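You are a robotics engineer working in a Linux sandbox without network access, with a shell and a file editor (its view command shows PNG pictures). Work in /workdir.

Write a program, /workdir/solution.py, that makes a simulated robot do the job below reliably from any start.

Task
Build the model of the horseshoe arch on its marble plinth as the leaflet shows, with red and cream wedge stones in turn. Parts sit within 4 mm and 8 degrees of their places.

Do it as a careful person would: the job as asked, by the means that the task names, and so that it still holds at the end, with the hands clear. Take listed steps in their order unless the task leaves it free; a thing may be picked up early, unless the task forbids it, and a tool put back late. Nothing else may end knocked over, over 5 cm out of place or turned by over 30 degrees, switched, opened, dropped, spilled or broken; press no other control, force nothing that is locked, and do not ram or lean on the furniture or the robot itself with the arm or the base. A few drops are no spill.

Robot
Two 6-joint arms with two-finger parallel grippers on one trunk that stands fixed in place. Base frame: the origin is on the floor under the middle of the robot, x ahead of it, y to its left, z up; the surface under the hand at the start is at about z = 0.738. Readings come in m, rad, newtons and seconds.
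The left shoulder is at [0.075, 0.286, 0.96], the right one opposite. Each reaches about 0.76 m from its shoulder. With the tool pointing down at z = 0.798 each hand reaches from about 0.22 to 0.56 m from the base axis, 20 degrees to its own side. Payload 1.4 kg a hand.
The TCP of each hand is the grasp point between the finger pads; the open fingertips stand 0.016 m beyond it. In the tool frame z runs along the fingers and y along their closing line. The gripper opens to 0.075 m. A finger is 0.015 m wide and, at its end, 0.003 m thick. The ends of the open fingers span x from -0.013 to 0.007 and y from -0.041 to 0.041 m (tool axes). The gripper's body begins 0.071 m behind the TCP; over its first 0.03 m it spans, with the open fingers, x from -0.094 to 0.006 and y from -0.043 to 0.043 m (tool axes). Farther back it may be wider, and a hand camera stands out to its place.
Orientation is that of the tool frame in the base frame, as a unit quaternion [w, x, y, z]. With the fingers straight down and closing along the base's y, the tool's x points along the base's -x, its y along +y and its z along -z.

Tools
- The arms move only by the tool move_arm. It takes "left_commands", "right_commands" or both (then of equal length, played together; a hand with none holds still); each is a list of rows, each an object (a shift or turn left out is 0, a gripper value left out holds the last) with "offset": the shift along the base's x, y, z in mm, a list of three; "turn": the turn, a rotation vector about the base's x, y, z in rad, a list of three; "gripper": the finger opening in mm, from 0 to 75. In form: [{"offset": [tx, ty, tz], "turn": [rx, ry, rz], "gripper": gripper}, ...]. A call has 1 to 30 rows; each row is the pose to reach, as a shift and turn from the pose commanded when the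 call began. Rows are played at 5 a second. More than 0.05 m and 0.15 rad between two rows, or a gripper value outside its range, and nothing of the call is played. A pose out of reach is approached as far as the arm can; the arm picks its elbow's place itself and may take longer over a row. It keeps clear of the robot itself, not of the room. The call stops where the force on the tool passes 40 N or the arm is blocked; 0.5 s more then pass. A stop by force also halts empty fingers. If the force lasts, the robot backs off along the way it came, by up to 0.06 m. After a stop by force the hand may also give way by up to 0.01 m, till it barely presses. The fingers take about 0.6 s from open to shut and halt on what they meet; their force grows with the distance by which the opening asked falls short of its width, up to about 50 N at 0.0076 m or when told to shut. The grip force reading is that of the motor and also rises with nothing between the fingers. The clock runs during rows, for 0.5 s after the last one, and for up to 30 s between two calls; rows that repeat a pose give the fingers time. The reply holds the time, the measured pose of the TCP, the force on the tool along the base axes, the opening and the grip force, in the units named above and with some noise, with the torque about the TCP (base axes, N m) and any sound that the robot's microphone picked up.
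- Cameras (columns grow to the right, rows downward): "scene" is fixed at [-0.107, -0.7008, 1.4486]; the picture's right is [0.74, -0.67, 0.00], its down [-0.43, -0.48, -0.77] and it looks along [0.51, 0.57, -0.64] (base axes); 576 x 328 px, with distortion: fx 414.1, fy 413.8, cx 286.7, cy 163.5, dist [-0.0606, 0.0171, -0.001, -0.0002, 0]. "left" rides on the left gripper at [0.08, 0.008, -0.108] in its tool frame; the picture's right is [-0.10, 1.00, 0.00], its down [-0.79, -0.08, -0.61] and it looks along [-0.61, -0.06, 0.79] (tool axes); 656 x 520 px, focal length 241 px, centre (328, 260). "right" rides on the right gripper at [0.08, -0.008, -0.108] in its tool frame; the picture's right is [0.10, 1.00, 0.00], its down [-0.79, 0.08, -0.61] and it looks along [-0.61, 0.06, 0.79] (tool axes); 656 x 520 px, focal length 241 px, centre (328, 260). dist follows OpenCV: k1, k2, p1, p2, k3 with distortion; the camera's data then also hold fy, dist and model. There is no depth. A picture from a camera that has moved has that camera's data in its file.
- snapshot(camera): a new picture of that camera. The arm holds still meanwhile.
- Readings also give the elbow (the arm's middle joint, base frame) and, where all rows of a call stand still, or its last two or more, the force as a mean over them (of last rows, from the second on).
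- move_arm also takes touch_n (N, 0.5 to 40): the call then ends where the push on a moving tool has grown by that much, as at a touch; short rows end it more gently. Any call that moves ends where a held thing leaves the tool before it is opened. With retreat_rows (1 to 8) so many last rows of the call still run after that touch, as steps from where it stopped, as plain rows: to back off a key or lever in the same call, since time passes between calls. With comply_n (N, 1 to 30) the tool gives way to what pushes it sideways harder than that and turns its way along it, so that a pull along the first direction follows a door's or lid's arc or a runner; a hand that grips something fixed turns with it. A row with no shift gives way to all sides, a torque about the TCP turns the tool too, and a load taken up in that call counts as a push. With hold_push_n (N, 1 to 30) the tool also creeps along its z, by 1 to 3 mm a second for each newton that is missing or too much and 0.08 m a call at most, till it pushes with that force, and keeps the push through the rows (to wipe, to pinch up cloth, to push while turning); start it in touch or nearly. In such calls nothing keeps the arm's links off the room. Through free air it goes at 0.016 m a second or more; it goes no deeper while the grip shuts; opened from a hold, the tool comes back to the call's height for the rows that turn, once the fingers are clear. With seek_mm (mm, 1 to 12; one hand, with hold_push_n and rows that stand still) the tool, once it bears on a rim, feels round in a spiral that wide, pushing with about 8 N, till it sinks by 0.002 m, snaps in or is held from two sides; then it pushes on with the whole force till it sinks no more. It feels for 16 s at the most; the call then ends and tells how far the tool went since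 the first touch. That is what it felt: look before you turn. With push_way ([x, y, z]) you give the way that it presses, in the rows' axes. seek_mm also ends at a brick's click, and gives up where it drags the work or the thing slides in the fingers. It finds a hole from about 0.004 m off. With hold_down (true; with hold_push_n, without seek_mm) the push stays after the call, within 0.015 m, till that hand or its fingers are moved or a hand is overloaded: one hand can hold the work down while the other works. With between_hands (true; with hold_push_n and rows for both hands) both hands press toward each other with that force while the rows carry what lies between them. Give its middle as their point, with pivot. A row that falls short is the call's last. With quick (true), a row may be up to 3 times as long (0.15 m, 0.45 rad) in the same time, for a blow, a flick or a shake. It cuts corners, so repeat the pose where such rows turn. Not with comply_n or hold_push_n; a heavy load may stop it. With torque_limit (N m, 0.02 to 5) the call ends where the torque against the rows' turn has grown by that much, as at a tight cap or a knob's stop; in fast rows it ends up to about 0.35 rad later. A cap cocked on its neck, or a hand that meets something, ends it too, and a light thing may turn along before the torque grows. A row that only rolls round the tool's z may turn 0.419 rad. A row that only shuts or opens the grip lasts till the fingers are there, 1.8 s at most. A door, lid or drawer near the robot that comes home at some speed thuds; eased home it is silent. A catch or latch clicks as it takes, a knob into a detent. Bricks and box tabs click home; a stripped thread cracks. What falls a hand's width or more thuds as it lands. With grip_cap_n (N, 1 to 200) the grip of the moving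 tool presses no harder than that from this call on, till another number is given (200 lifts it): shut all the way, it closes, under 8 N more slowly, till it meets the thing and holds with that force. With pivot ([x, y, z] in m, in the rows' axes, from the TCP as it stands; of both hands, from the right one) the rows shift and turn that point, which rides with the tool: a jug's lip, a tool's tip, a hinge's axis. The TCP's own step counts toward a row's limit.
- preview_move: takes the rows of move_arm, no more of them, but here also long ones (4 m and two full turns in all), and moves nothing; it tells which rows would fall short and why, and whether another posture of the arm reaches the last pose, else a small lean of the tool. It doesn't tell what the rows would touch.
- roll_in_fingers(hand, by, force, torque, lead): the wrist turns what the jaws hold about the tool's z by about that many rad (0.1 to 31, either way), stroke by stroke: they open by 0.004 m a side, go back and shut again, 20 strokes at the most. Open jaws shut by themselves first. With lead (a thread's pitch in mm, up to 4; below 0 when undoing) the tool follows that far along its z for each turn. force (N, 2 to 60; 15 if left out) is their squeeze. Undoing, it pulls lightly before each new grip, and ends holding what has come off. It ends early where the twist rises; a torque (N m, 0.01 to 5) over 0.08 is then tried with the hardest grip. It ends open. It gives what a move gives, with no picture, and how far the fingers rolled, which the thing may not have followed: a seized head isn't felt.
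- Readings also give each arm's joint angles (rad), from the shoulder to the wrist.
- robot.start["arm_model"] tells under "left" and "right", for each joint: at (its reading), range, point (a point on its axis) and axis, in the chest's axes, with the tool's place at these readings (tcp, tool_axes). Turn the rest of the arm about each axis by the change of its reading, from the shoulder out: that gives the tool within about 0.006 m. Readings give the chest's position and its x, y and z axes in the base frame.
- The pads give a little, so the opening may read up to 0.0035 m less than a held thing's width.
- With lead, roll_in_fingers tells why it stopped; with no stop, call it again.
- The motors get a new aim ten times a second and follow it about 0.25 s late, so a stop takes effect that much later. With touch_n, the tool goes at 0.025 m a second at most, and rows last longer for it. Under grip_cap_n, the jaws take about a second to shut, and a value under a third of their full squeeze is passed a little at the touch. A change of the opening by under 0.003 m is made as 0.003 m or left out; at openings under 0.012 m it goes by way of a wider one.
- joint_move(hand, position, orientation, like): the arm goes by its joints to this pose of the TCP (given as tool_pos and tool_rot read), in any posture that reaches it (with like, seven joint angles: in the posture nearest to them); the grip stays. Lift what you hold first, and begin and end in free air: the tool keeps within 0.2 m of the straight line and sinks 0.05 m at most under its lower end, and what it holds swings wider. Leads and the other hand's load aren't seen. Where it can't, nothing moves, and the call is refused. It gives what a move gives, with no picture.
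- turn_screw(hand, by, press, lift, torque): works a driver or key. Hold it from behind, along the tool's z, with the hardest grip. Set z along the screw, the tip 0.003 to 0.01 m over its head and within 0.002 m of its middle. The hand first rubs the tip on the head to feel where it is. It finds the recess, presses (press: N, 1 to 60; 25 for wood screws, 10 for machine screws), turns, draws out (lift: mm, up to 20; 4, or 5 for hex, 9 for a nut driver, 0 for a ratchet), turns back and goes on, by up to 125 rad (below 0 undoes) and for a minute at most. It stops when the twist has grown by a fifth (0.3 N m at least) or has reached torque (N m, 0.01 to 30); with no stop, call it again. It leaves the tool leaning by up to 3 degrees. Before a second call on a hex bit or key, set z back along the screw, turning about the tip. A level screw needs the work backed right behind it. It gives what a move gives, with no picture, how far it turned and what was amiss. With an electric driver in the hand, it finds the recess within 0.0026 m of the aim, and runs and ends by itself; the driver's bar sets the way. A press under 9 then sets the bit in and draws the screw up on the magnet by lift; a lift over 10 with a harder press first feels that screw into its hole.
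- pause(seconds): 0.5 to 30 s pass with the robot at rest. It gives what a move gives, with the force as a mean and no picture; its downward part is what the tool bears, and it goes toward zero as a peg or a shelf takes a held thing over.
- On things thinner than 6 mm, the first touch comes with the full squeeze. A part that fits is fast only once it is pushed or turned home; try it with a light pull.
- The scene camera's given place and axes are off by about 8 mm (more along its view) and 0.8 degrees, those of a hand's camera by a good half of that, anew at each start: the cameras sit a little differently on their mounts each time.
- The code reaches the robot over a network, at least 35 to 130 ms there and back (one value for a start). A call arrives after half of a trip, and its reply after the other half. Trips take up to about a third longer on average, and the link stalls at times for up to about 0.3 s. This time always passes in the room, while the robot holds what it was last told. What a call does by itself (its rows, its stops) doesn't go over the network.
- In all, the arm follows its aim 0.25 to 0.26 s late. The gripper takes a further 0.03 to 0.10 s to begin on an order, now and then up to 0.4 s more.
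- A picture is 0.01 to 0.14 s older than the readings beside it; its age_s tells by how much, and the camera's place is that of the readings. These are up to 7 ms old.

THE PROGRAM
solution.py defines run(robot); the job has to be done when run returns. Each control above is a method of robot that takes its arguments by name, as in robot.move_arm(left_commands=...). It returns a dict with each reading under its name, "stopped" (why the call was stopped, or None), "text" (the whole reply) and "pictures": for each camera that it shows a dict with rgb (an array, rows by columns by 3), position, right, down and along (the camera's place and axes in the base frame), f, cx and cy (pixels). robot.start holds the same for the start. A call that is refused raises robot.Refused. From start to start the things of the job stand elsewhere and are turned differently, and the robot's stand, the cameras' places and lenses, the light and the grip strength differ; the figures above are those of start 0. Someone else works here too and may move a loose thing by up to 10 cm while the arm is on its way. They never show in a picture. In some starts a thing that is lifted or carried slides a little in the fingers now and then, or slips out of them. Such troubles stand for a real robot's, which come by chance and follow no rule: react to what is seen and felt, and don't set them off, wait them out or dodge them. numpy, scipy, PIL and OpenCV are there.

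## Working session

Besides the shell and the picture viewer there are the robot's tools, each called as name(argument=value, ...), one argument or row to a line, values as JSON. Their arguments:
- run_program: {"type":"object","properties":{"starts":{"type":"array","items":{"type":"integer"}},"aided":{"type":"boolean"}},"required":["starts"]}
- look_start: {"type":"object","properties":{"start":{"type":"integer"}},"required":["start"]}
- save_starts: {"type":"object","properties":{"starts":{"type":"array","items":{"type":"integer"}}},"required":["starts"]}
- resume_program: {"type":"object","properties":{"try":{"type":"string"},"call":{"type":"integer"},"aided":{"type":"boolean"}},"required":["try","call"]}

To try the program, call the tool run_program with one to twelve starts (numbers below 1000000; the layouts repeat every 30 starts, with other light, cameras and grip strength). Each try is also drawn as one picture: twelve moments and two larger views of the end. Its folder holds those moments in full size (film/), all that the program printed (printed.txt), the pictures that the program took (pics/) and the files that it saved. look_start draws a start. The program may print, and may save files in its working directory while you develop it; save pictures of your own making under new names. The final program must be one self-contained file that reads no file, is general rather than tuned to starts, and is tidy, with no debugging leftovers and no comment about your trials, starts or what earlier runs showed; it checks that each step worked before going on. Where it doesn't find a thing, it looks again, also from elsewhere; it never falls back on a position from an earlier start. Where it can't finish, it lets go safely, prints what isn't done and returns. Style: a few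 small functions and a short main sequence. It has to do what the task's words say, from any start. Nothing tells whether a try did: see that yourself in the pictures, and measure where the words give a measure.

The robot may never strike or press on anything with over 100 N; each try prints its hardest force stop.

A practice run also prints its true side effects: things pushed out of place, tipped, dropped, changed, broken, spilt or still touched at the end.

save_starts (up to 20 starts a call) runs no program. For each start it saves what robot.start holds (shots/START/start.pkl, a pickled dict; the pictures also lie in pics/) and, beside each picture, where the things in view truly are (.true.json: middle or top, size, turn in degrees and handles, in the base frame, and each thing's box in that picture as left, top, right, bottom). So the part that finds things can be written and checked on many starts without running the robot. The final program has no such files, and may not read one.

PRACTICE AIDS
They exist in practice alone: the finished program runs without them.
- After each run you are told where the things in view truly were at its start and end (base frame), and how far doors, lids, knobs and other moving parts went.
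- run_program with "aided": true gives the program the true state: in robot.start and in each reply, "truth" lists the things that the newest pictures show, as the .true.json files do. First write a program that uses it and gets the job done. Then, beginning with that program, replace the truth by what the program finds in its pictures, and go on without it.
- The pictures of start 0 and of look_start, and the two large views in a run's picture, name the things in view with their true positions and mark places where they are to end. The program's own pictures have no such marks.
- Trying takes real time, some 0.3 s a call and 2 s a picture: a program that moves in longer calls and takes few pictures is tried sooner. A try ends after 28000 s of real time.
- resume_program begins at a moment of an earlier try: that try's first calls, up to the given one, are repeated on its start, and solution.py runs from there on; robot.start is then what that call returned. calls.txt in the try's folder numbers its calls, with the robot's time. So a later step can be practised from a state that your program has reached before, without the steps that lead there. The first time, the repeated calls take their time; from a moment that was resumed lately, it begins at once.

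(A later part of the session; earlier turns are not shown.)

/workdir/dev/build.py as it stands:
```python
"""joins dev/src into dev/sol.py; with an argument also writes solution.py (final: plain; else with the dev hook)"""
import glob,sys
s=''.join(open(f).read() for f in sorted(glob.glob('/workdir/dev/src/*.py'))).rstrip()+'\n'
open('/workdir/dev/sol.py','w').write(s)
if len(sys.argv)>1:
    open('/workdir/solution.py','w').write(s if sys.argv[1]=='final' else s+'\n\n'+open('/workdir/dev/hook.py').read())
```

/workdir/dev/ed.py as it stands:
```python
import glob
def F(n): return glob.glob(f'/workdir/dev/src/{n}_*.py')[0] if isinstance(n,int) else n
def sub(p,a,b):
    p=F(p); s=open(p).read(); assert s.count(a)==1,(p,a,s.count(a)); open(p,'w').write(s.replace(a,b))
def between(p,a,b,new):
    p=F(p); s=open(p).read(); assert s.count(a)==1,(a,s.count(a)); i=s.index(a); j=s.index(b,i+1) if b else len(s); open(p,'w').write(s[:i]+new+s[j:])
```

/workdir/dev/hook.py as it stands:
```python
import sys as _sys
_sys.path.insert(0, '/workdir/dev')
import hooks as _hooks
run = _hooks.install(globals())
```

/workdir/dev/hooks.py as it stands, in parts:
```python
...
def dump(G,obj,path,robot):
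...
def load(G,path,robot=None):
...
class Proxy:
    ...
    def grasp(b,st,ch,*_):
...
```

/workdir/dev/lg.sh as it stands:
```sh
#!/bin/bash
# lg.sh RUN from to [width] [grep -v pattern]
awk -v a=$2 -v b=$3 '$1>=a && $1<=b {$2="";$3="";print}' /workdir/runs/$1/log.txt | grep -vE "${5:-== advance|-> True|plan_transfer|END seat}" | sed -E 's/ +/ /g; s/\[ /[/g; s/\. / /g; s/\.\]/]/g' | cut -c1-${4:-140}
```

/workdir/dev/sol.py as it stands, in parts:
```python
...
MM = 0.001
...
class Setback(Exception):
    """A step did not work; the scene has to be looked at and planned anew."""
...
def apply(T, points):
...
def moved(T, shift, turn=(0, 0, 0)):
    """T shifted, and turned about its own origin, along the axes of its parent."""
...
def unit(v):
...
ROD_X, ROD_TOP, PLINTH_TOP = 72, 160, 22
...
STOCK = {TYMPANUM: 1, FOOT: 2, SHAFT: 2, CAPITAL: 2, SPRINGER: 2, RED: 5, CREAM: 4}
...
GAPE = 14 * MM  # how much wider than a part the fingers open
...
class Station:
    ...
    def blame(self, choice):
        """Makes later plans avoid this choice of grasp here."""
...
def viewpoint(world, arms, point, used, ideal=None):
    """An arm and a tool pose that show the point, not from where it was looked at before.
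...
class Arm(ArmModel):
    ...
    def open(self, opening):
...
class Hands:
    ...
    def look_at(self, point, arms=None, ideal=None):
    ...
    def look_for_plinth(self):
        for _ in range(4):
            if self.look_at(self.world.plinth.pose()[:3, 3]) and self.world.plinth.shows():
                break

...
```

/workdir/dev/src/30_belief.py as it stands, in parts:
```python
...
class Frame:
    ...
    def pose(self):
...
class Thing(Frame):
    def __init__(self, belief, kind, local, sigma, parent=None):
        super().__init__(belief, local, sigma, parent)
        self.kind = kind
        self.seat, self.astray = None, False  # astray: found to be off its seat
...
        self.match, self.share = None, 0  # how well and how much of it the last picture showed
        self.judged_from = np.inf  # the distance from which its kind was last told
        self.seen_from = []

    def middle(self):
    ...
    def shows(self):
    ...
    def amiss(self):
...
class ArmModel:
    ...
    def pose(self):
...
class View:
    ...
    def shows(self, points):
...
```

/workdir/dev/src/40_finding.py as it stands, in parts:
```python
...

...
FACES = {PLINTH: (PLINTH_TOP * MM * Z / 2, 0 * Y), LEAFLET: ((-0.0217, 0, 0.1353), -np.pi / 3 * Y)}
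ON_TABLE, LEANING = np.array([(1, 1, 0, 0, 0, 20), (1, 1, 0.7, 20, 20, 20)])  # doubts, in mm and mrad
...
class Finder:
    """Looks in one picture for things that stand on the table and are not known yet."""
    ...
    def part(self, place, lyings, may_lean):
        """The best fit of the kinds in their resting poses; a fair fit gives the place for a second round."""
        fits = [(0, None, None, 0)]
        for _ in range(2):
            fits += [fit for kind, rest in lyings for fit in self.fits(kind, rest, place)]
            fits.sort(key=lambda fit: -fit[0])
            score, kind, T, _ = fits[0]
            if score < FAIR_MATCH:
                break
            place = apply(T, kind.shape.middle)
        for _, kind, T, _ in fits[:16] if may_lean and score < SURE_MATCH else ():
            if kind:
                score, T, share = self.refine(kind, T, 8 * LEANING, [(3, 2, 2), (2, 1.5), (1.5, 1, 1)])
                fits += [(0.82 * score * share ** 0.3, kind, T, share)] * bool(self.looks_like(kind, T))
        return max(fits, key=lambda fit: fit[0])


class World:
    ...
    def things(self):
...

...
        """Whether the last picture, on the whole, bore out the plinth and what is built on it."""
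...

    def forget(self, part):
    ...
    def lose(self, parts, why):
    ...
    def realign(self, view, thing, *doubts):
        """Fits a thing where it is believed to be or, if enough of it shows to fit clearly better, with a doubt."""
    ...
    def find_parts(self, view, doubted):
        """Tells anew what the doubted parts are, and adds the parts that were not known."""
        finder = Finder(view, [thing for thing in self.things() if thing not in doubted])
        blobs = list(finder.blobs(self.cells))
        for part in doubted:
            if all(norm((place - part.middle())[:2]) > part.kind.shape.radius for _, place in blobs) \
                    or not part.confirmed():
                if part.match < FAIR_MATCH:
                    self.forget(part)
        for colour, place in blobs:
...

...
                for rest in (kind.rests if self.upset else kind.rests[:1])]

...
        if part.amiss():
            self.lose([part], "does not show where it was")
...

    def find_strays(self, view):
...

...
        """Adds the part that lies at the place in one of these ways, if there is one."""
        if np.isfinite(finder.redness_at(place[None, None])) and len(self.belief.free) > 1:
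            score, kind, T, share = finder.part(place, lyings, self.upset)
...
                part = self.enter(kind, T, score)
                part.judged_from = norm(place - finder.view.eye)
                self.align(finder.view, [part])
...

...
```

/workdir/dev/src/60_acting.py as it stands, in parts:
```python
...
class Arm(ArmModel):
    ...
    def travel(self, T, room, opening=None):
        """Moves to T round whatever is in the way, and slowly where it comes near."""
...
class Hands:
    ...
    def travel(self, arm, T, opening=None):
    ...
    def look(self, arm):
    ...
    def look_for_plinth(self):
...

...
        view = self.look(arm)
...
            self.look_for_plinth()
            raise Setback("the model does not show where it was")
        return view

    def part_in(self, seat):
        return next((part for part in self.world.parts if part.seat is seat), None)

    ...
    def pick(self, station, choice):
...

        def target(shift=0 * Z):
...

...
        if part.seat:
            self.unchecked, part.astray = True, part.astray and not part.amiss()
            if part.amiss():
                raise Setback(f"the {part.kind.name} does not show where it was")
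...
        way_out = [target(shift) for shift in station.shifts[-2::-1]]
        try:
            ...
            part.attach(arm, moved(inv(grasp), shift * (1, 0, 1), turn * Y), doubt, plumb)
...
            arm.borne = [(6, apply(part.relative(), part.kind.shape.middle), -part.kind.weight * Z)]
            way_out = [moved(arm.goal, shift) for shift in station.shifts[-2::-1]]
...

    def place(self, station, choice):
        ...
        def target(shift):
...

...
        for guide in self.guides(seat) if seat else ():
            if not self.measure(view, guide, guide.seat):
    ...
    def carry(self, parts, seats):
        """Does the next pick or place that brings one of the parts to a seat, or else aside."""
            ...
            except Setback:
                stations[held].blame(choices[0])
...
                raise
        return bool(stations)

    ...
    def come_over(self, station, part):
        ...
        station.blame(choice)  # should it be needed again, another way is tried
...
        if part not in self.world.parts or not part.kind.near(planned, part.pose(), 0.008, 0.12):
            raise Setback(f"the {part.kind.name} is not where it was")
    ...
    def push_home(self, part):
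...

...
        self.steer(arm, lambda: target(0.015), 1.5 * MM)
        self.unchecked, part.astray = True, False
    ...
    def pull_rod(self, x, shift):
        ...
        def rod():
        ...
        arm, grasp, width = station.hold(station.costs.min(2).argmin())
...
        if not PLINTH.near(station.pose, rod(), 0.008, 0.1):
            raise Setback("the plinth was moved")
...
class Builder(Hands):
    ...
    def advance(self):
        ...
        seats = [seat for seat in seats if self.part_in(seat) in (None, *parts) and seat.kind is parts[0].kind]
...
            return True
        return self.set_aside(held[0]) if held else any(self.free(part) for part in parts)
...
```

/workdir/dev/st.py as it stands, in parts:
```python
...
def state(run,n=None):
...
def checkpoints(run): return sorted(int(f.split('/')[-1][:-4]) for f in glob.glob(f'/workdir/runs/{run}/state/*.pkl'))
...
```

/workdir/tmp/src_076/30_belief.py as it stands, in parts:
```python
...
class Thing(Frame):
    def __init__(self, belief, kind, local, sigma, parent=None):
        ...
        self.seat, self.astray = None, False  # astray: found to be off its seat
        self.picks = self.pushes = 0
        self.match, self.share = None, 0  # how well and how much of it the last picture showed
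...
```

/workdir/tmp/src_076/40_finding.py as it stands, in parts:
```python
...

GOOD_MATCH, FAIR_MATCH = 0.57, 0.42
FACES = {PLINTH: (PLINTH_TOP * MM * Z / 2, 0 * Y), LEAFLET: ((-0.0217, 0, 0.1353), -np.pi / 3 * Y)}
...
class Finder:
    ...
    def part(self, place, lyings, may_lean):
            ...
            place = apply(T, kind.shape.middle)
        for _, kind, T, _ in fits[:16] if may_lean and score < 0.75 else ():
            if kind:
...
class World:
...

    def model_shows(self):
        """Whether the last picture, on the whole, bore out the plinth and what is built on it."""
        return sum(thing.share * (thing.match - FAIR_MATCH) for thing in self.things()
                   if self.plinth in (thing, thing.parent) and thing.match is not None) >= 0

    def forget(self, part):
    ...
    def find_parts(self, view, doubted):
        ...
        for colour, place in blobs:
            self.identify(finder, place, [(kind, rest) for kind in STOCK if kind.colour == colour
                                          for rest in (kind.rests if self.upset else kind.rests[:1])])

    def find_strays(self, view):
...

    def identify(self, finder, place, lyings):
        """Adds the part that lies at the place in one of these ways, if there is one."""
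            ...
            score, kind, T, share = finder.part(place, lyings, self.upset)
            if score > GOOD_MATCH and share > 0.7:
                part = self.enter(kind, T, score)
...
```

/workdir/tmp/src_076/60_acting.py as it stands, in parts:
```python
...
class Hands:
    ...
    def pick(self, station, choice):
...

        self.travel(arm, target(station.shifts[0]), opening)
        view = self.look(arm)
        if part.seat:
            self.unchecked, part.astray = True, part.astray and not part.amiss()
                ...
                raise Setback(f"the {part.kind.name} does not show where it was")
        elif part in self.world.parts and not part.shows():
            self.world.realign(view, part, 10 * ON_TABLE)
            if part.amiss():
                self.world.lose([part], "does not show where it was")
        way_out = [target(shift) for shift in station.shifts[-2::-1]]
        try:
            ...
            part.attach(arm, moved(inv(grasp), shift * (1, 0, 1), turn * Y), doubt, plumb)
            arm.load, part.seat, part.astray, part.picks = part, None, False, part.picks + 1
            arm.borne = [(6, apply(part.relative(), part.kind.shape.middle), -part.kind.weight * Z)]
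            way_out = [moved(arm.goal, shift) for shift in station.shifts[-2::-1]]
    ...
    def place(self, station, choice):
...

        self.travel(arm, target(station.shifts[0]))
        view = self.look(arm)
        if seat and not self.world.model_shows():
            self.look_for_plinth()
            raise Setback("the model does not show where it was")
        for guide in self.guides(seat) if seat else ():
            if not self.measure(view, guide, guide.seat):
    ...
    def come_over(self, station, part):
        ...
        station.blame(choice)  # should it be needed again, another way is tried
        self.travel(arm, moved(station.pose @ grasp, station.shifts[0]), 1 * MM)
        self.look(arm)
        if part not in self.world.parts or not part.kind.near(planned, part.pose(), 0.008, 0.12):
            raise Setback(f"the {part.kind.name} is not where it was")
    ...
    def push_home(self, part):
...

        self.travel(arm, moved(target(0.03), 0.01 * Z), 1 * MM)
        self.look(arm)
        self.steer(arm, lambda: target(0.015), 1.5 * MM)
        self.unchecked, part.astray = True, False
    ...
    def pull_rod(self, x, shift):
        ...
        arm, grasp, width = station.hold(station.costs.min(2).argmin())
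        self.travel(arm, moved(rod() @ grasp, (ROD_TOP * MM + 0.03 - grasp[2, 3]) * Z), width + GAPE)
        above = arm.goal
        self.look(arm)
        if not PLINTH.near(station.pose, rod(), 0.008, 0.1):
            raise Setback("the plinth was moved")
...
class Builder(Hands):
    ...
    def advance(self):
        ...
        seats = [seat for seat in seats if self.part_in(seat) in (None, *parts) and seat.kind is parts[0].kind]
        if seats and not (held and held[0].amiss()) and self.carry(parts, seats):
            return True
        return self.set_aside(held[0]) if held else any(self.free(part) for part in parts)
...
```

```bash
cd /workdir/dev; export OMP_NUM_THREADS=1; grep -c "def examine" src/40_finding.py; cat > e1.py <<'E'
from ed import *
sub(40,'''    def model_shows(self):
        """Whether the last picture, on the whole, bore out the plinth and what is built on it."""
        return sum(thing.share * (thing.match - FAIR_MATCH) for thing in self.things()
                   if self.plinth in (thing, thing.parent) and thing.match is not None) >= 0
''','''    def model_shows(self, least=FAIR_MATCH):
        """Whether the last picture, on the whole, bore out the plinth and what is built on it."""
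        return sum(thing.share * (thing.match - least) for thing in self.things()
                   if self.plinth in (thing, thing.parent) and thing.match is not None) > -0.02
''')
sub(40,'GOOD_MATCH, FAIR_MATCH = 0.57, 0.42','SURE_MATCH, GOOD_MATCH, FAIR_MATCH, FAINT_MATCH = 0.75, 0.57, 0.42, 0.2')
sub(40,'may_lean and score < 0.75','may_lean and score < SURE_MATCH')
sub(40,'''            self.identify(finder, place, [(kind, rest) for kind in STOCK if kind.colour == colour
                                          for rest in (kind.rests if self.upset else kind.rests[:1])])
''','''            self.identify(finder, place, self.lyings(colour))

    def lyings(self, colour):
        """The kinds of that colour, each with the resting poses that it may have."""
        return [(kind, rest) for kind in STOCK if kind.colour == colour
                for rest in (kind.rests if self.upset else kind.rests[:1])]

    def examine(self, view, part):
        """Checks a loose part from close by, where another kind or pose may turn out to fit clearly better."""
        if not part.shows():
            self.realign(view, part, 10 * ON_TABLE)
        if part.amiss():
            self.lose([part], "does not show where it was")
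        if part.match is not None and part.match < SURE_MATCH:
            finder = Finder(view, [thing for thing in self.things() if thing is not part])
            self.identify(finder, part.middle(), self.lyings(part.kind.colour), max(part.match + 0.08, GOOD_MATCH))
''')
sub(40,'def identify(self, finder, place, lyings):','def identify(self, finder, place, lyings, least=GOOD_MATCH):')
sub(40,'if score > GOOD_MATCH and share > 0.7:','if score > least and share > 0.7:')
sub(60,'''    def part_in(self, seat):''','''    def arrive(self, arm, T, opening=None, least=FAINT_MATCH):
        """Travels to T and gives the view from there, unless that shows the model to be elsewhere."""
        self.travel(arm, T, opening)
        view = self.look(arm)
        if not self.world.model_shows(least):
            self.look_for_plinth()
            raise Setback("the model does not show where it was")
        return view

    def part_in(self, seat):''')
sub(60,'''        self.travel(arm, target(station.shifts[0]), opening)
        view = self.look(arm)
''','''        view = self.arrive(arm, target(station.shifts[0]), opening)
''')
sub(60,'''        elif part in self.world.parts and not part.shows():
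            self.world.realign(view, part, 10 * ON_TABLE)
            if part.amiss():
                self.world.lose([part], "does not show where it was")
''','''        elif part in self.world.parts:
            self.world.examine(view, part)
''')
sub(60,'''        self.travel(arm, target(station.shifts[0]))
        view = self.look(arm)
        if seat and not self.world.model_shows():
            self.look_for_plinth()
            raise Setback("the model does not show where it was")
''','''        view = self.arrive(arm, target(station.shifts[0]), least=FAIR_MATCH if seat else FAINT_MATCH)
''')
sub(60,'''        self.travel(arm, moved(station.pose @ grasp, station.shifts[0]), 1 * MM)
        self.look(arm)
''','''        self.arrive(arm, moved(station.pose @ grasp, station.shifts[0]), 1 * MM)
''')
sub(60,'''        self.travel(arm, moved(target(0.03), 0.01 * Z), 1 * MM)
        self.look(arm)
''','''        self.arrive(arm, moved(target(0.03), 0.01 * Z), 1 * MM)
''')
sub(60,'''        self.travel(arm, moved(rod() @ grasp, (ROD_TOP * MM + 0.03 - grasp[2, 3]) * Z), width + GAPE)
        above = arm.goal
        self.look(arm)
''','''        above = moved(rod() @ grasp, (ROD_TOP * MM + 0.03 - grasp[2, 3]) * Z)
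        self.arrive(arm, above, width + GAPE)
''')
# a part that keeps failing is put down and judged anew
sub(30,'self.picks = self.pushes = 0','self.picks = self.pushes = self.balks = 0  # balks: setbacks since it was taken')
sub(60,'''            arm.load, part.seat, part.astray, part.picks = part, None, False, part.picks + 1
''','''            arm.load, part.seat, part.astray, part.picks, part.balks = part, None, False, part.picks + 1, 0
''')
sub(60,'''                stations[held].blame(choices[0])
                raise
''','''                stations[held].blame(choices[0])
                part.balks += 1
                raise
''')
sub(60,'''        if seats and not (held and held[0].amiss()) and self.carry(parts, seats):
''','''        in_doubt = held and (held[0].amiss() or held[0].balks > 3)  # on the table it can be seen and gripped anew
        if seats and not in_doubt and self.carry(parts, seats):
''')
E
python e1.py && python build.py x && grep -n "def push_home" -A28 src/60_acting.py | tail -16; grep -n "patch\|states\|\"state\"\|'state'" hooks.py hook.py | head -20
```

```text
0
481-        def target(gap):
482-            return moved(self.world.plinth.pose() @ self.target_of(part.seat) @ grasp, gap * out)
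483-
484-        self.arrive(arm, moved(target(0.03), 0.01 * Z), 1 * MM)
485-        self.steer(arm, lambda: target(0.015), 1.5 * MM)
486-        self.unchecked, part.astray = True, False
487-        try:
488-            arm.glide(target(-2 * MM * part.pushes), 1 * MM, settle=0.5)
489-        finally:
490-            arm.glide(target(0.03))
491-        self.inspect(self.arch(), [arm])
492-        return True
493-
494-    def pull_rod(self, x, shift):
495-        """Takes the rod at x low down and draws it by the shift, and the plinth with it."""
496-        world = self.world
hooks.py:118:        S.b=self; os.makedirs('state',exist_ok=True); dump(G,self,f'state/{S.robot.n}.pkl',S.robot); log('== advance')
hooks.py:125:        if cfg.get('states') and robot.start['time']>0:
hooks.py:131:            cfg['state']='/workdir/runs/%s/state/%d.pkl'%tuple(min(cfg['states'],key=miss))
hooks.py:132:        if cfg.get('state') and robot.start['time']>0:
hooks.py:133:            self.__dict__.update(load(G,cfg['state'],robot).__dict__); robot.n=int(os.path.basename(cfg['state'])[:-4])
hooks.py:137:            if cfg.get('patch'): exec(cfg['patch'],G,{'self':self})
hooks.py:140:            if cfg.get('patch'): exec(cfg['patch'],G,{'self':self})
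```

```bash
cd /workdir/dev; sed -n 105,150p hooks.py; python - <<'E'
import json
c=json.load(open('cfg0.json')); c.update(states=[['076_start335',117],['076_start322',514],['076_start322',549]],patch='Thing.balks=0',span=420)
json.dump(c,open('cfg.json','w'))
E
```

```text
        log(f"pic{S.robot.pics} {arm.hand[0]} off {sh*1e3} {(tu*1e3).round()} w{arm.width*1e3:.1f} n{len(w.parts)}",*[f(t) for t in ([w.plinth] if w.plinth and w.plinth.match else [])+near],'LOW' if low else '',*[show(t) for t in low],
            f"load {w.belief.mean[arm.load.slot]*1e3}" if arm.load else '')
        if cfg.get('overlay',1):
            os.makedirs('ov',exist_ok=True); cv2.imwrite(f'ov/{S.robot.pics:03d}.jpg',overlay(G,w,v,S.robot.last['pictures'][arm.hand]['rgb']),[1,88])
        return v
    B.look=look2
    insp=B.inspect
    def insp2(self,parts,*a):
        insp(self,parts,*a)
        log('  arch',*[f"s{self.seats.index(p.seat)}{((p.relative()-p.seat.local)[:3,3]*1e3)}{np.degrees(p.kind.offset(p.relative(),p.seat.local)[1]):.0f}m{100*(p.match or 0):.0f}".replace(' ',',').replace(',,',',').replace('[,','[') for p in parts])
    B.inspect=insp2
    adv=B.advance
    def adv2(self):
        S.b=self; os.makedirs('state',exist_ok=True); dump(G,self,f'state/{S.robot.n}.pkl',S.robot); log('== advance')
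        done=sum(p.seat is not None for p in self.world.parts)
        if done>=cfg.get('stop_after',99) or os.path.exists('/workdir/STOP') or os.path.exists('STOP') or S.robot.t>cfg.get('max_time',6000): raise KeyboardInterrupt
        return adv(self)
    B.advance=adv2
    init=B.__init__
    def init2(self,robot):
        if cfg.get('states') and robot.start['time']>0:
            def miss(s):
                f=open(f'/workdir/runs/{s[0]}/replies.pkl','rb'); pickle.load(f); q={}
                while True:
                    n,_,_,r=pickle.load(f); q.update(r)
                    if n==s[1]: return abs(q['time']-robot.start['time'])*.001+sum(norm(np.subtract(q[k],robot.start[k])) for k in ('left_tool_pos','right_tool_pos'))
            cfg['state']='/workdir/runs/%s/state/%d.pkl'%tuple(min(cfg['states'],key=miss))
        if cfg.get('state') and robot.start['time']>0:
            self.__dict__.update(load(G,cfg['state'],robot).__dict__); robot.n=int(os.path.basename(cfg['state'])[:-4])
            for a in self.arms: a.__dict__.setdefault('failures',[])
            self.__dict__.setdefault('pushes',0); self.__dict__.setdefault('next_stand',None)
            if cfg.get('more'): cfg['stop_after']=cfg['more']+sum(p.seat is not None for p in self.world.parts); cfg['max_time']=robot.start['time']+cfg.get('span',500)
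            if cfg.get('patch'): exec(cfg['patch'],G,{'self':self})
        else:
            init(self,robot)
            if cfg.get('patch'): exec(cfg['patch'],G,{'self':self})
        S.b=self
    B.__init__=init2
    def run(robot):
        S.robot=Proxy(robot); cv2.setNumThreads(1)
        if cfg.get('drop'):
            rng=np.random.default_rng(int(abs(robot.start['left_tool_pos'][0])*1e6)+cfg.get('seed',0)); D=dict(part=None,rows=None,done=set())
            def dropper(kw):
                arm=next((a for a in S.b.arms if a.load),None)
                if not arm: D['part']=None; return
                if arm.load is not D['part']:
```

resume_program(
  try="076_start335",
  call=117,
)

```text
start 335: the program ran to its end; ended at 315 s after 35 calls; force stops 0; side effects: none; picture: runs/077_start335/film.png
truly, at the start (base frame, m): marble plinth middle [0.584, -0.007, 0.829], turned -85.0 degrees; column foot middle [0.685, -0.041, 0.757], turned -113.0 degrees; column shaft middle [0.683, 0.13, 0.784], turned 67.0 degrees; column capital middle [0.579, 0.254, 0.761], turned 169.0 degrees; springer block middle [0.664, 0.337, 0.767], turned -134.0 degrees; column foot middle [0.765, -0.161, 0.757], turned 139.0 degrees; column shaft middle [0.577, -0.399, 0.784], turned 70.0 degrees; column capital middle [0.793, -0.328, 0.761], turned -138.0 degrees; springer block middle [0.646, -0.32, 0.767], turned 53.0 degrees; tympanum panel middle [0.42, 0.299, 0.794], turned -87.0 degrees; red wedge stone middle [0.436, 0.184, 0.762], turned -92.0 degrees; cream wedge stone middle [0.559, -0.195, 0.762], turned -119.0 degrees; red wedge stone middle [0.658, 0.204, 0.762], turned -112.0 degrees; cream wedge stone middle [0.572, -0.319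, 0.762], turned -87.0 degrees; red wedge stone middle [0.477, -0.052, 0.762], turned -55.0 degrees; cream wedge stone middle [0.446, 0.106, 0.762], turned -103.0 degrees
truly, at the end (base frame, m): marble plinth middle [0.477, -0.018, 0.829], turned -81.0 degrees; column foot middle [0.685, -0.041, 0.757], turned -113.0 degrees; column shaft middle [0.683, 0.13, 0.784], turned 67.0 degrees; column capital middle [0.579, 0.254, 0.761], turned 169.0 degrees; springer block middle [0.664, 0.337, 0.767], turned -134.0 degrees; column foot middle [0.765, -0.161, 0.757], turned 139.0 degrees; column shaft middle [0.577, -0.399, 0.784], turned 70.0 degrees; column capital middle [0.793, -0.328, 0.761], turned -138.0 degrees; springer block middle [0.646, -0.32, 0.767], turned 53.0 degrees; tympanum panel middle [0.42, 0.299, 0.794], turned -87.0 degrees; red wedge stone middle [0.436, 0.184, 0.762], turned -92.0 degrees; cream wedge stone middle [0.559, -0.195, 0.762], turned -119.0 degrees; red wedge stone middle [0.658, 0.204, 0.762], turned -112.0 degrees; cream wedge stone middle [0.572, -0.319, 0.762], turned -87.0 degrees; red wedge stone middle [0.619, -0.234, 0.762], turned -1.0 degrees; cream wedge stone middle [0.504, 0.292, 0.762], turned -1.0 degrees
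17 setbacks; calls 152 pics 17 cpu 26 MB 284 real 234; Not in place: column foot, column foot, column shaft, column shaft, column capital, column capital, springer block, springer block, tympanum panel, red wedge stone, red wedge stone, cream wedge stone, cream wedge stone, red wedge stone, red wedge stone, cream wedge stone, cream wedge stone, red wedge stone
```

resume_program(
  try="076_start322",
  call=549,
)

```text
start 322: the program ran to its end; ended at 2161 s after 477 calls; force stops 0; side effects: none; picture: runs/078_start322/film.png
truly, at the start (base frame, m): marble plinth middle [0.626, 0.005, 0.829], turned -86.0 degrees; column foot middle [0.755, 0.135, 0.757], turned -124.0 degrees; column shaft middle [0.625, 0.485, 0.784], turned -159.0 degrees; column capital middle [0.777, 0.429, 0.761], turned 61.0 degrees; springer block middle [0.618, 0.359, 0.767], turned 2.0 degrees; column foot middle [0.753, 0.003, 0.757], turned -14.0 degrees; column shaft middle [0.816, -0.258, 0.784], turned -137.0 degrees; column capital middle [0.624, -0.358, 0.761], turned 91.0 degrees; springer block middle [0.739, -0.371, 0.767], turned 2.0 degrees; tympanum panel middle [0.514, 0.312, 0.794], turned -116.0 degrees; red wedge stone middle [0.485, 0.1, 0.762], turned -83.0 degrees; cream wedge stone middle [0.618, -0.221, 0.762], turned -85.0 degrees; red wedge stone middle [0.678, 0.273, 0.762], turned -58.0 degrees; cream wedge stone middle [0.672, -0.184, 0.762], turned -93.0 degrees; red wedge stone middle [0.508, -0.092, 0.762], turned -117.0 degrees; cream wedge stone middle [0.639, 0.196, 0.762], turned -98.0 degrees
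truly, at the end (base frame, m): marble plinth middle [0.487, -0.003, 0.829], turned -87.0 degrees; column foot middle [0.483, 0.069, 0.779], turned -153.0 degrees; column shaft middle [0.483, 0.07, 0.822], turned 153.0 degrees; column capital middle [0.483, 0.069, 0.869], turned 17.0 degrees; springer block middle [0.49, -0.071, 0.899], turned -87.0 degrees; column foot middle [0.49, -0.074, 0.779], turned -26.0 degrees; column shaft middle [0.49, -0.075, 0.822], turned -83.0 degrees; column capital middle [0.49, -0.075, 0.869], turned 125.0 degrees; springer block middle [0.484, 0.064, 0.899], turned 93.0 degrees; tympanum panel middle [0.488, -0.003, 0.934], turned 93.0 degrees; red wedge stone middle [0.484, 0.07, 0.93], turned -87.0 degrees; cream wedge stone middle [0.493, -0.069, 0.954], turned -86.0 degrees; red wedge stone middle [0.486, 0.044, 0.974], turned 93.0 degrees; cream wedge stone middle [0.487, 0.022, 0.986], turned 93.0 degrees; red wedge stone middle [0.49, -0.051, 0.973], turned 95.0 degrees; cream wedge stone middle [0.489, -0.029, 0.986], turned 93.0 degrees
6 setbacks; calls 1026 pics 178 cpu 155 MB 263 real 2078; The arch is built.
```

```bash
cd /workdir/dev; ./lg.sh 077_start335 0 9999 170 | head -24
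```

```text
117 draw_plinth_near
117 pull_rod -0.072 [-38 -3 0]
119 find_plinth
119 pic1 l off [-1.7 -0.2 -7.4] [2 14 -2] w29.8 n18 mar 0.07/0.6 cre 0.75/1.0 sha 0.80/1.0 LOW marble[550 -0]
119 look_at [550 -0 738]
119 look_at [550 -0 738]
119 look_at [550 -0 738]
119 look_at [550 -0 738]
119 !! SETBACK the model does not show where it was
119 PRINT Setback: the model does not show where it was
119 draw_plinth_near
119 pull_rod -0.072 [-38 -3 0]
121 find_plinth
121 pic2 l off [-1.7 -0.2 -7.4] [2 14 -2] w29.8 n18 mar 0.08/0.6 cre 0.76/1.0 sha 0.82/1.0 LOW marble[550 -0]
121 look_at [550 -0 738]
121 look_at [550 -0 738]
121 look_at [550 -0 738]
121 look_at [550 -0 738]
121 !! SETBACK the model does not show where it was
121 PRINT Setback: the model does not show where it was
121 draw_plinth_near
121 pull_rod -0.072 [-38 -3 0]
123 find_plinth
123 pic3 l off [-1.5 -0.4 -6.5] [2 14 -2] w29.8 n18 mar 0.08/0.7 cre 0.75/1.0 sha 0.81/1.0 LOW marble[550 -0]
```

```bash
cd /workdir/dev; export OMP_NUM_THREADS=1; python - <<'E'
from ed import *
sub(60,"if self.look_at(self.world.plinth.pose()[:3, 3]) and self.world.plinth.shows():","if self.look_at(apply(self.world.plinth.pose(), PLINTH_TOP * MM * Z)) and self.world.plinth.shows():")
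E
python build.py x; cat > t43.py <<'E'
from st import *
for run,ns in (('076_start335',[117]),('076_start327',checkpoints('076_start327')[3::9]),('072_start330',checkpoints('072_start330')[3::9])):
    for n in ns:
        b=state(run,n); w=b.world; out=[]
        for z in (0,PLINTH_TOP*MM):
            p=apply(w.plinth.pose(),z*Z); used=[]
            for k in range(4):
                arm,T=viewpoint(w,b.arms,p,used)
                if not arm: out.append('-'); continue
                eye=(T@arm.mount)[:3,3]; used.append(eye); out.append('%s%.0f'%(arm.hand[0],np.degrees(np.arcsin(unit(eye-p)[2]))))
            out.append('|')
        print(run,n,(p*1e3).round(),sum(bool(q.seat) for q in w.parts),*out)
E
python t43.py
```

```text
076_start335 117 [550.  -0. 760.] 0 - - - - | r51 l51 r40 l38 |
076_start327 208 [553. 103. 760.] 0 - - - - | l55 r42 l42 l37 |
076_start327 369 [553. 104. 760.] 4 - - - - | l55 r42 l42 l37 |
076_start327 469 [553. 104. 760.] 7 - - - - | l57 r42 l42 l42 |
076_start327 576 [553. 104. 760.] 10 - - - - | l52 r42 l37 r39 |
076_start327 657 [554. 104. 760.] 12 - - - - | l51 r42 l37 l42 |
076_start327 753 [554. 104. 760.] 15 - - - - | l51 r42 l37 l42 |
076_start327 840 [554. 104. 760.] 17 - - - - | l51 r42 l37 r39 |
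072_start330 65 [478. -27. 760.] 1 r61 l57 r57 l57 | l55 r55 r55 l37 |
072_start330 198 [478. -28. 760.] 6 l59 r57 r61 l57 | l57 r55 l42 l42 |
072_start330 305 [478. -28. 760.] 10 r61 l57 r58 l57 | r54 l52 r40 l39 |
072_start330 412 [478. -28. 760.] 15 r61 l57 r58 l57 | l52 r59 l48 r40 |
```

resume_program(
  try="076_start335",
  call=117,
)

```text
start 335: the program ran to its end; ended at 1791 s after 747 calls; force stops 0; side effects: none; picture: runs/079_start335/film.png
truly, at the start (base frame, m): marble plinth middle [0.584, -0.007, 0.829], turned -85.0 degrees; column foot middle [0.685, -0.041, 0.757], turned -113.0 degrees; column shaft middle [0.683, 0.13, 0.784], turned 67.0 degrees; column capital middle [0.579, 0.254, 0.761], turned 169.0 degrees; springer block middle [0.664, 0.337, 0.767], turned -134.0 degrees; column foot middle [0.765, -0.161, 0.757], turned 139.0 degrees; column shaft middle [0.577, -0.399, 0.784], turned 70.0 degrees; column capital middle [0.793, -0.328, 0.761], turned -138.0 degrees; springer block middle [0.646, -0.32, 0.767], turned 53.0 degrees; tympanum panel middle [0.42, 0.299, 0.794], turned -87.0 degrees; red wedge stone middle [0.436, 0.184, 0.762], turned -92.0 degrees; cream wedge stone middle [0.559, -0.195, 0.762], turned -119.0 degrees; red wedge stone middle [0.658, 0.204, 0.762], turned -112.0 degrees; cream wedge stone middle [0.572, -0.319, 0.762], turned -87.0 degrees; red wedge stone middle [0.477, -0.052, 0.762], turned -55.0 degrees; cream wedge stone middle [0.446, 0.106, 0.762], turned -103.0 degrees
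truly, at the end (base frame, m): marble plinth middle [0.477, -0.018, 0.829], turned -81.0 degrees; column foot middle [0.466, 0.053, 0.779], turned -123.0 degrees; column shaft middle [0.466, 0.054, 0.822], turned 8.0 degrees; column capital middle [0.466, 0.054, 0.869], turned 108.0 degrees; springer block middle [0.487, -0.085, 0.899], turned -81.0 degrees; column foot middle [0.488, -0.089, 0.779], turned 113.0 degrees; column shaft middle [0.488, -0.089, 0.822], turned 111.0 degrees; column capital middle [0.487, -0.09, 0.869], turned -110.0 degrees; springer block middle [0.466, 0.049, 0.899], turned 98.0 degrees; tympanum panel middle [0.476, -0.019, 0.934], turned -81.0 degrees; red wedge stone middle [0.465, 0.054, 0.93], turned -81.0 degrees; cream wedge stone middle [0.486, -0.082, 0.954], turned -81.0 degrees; red wedge stone middle [0.476, -0.018, 0.991], turned 98.0 degrees; cream wedge stone middle [0.472, 0.007, 0.986], turned 99.0 degrees; red wedge stone middle [0.483, -0.066, 0.974], turned -81.0 degrees; cream wedge stone middle [0.467, 0.045, 0.954], turned -81.0 degrees
7 setbacks; calls 864 pics 275 cpu 227 MB 397 real 1664; The arch is built.
```

```bash
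cd /workdir/dev; cp cfg0.json cfg.json; python build.py x; python sb.py 079 | cut -c1-400; python sb.py 078 | cut -c1-400; df -h /workdir | tail -1
```

```text
335 18 worst 2.0 s14 1deg |; model does not show where it was 122 ; foot had to be shoved 168 ; hand does not get to its place 192 ; capital had to be shoved 206 ; hand does not get to its place 397 ; red is not where it was 826 
322 18 worst 1.9 s9 5deg |; springer block did not go in 559 571 581 591 ; springer block is not where it was 600 
/dev/vda        252G   19G   63G  23% /
```

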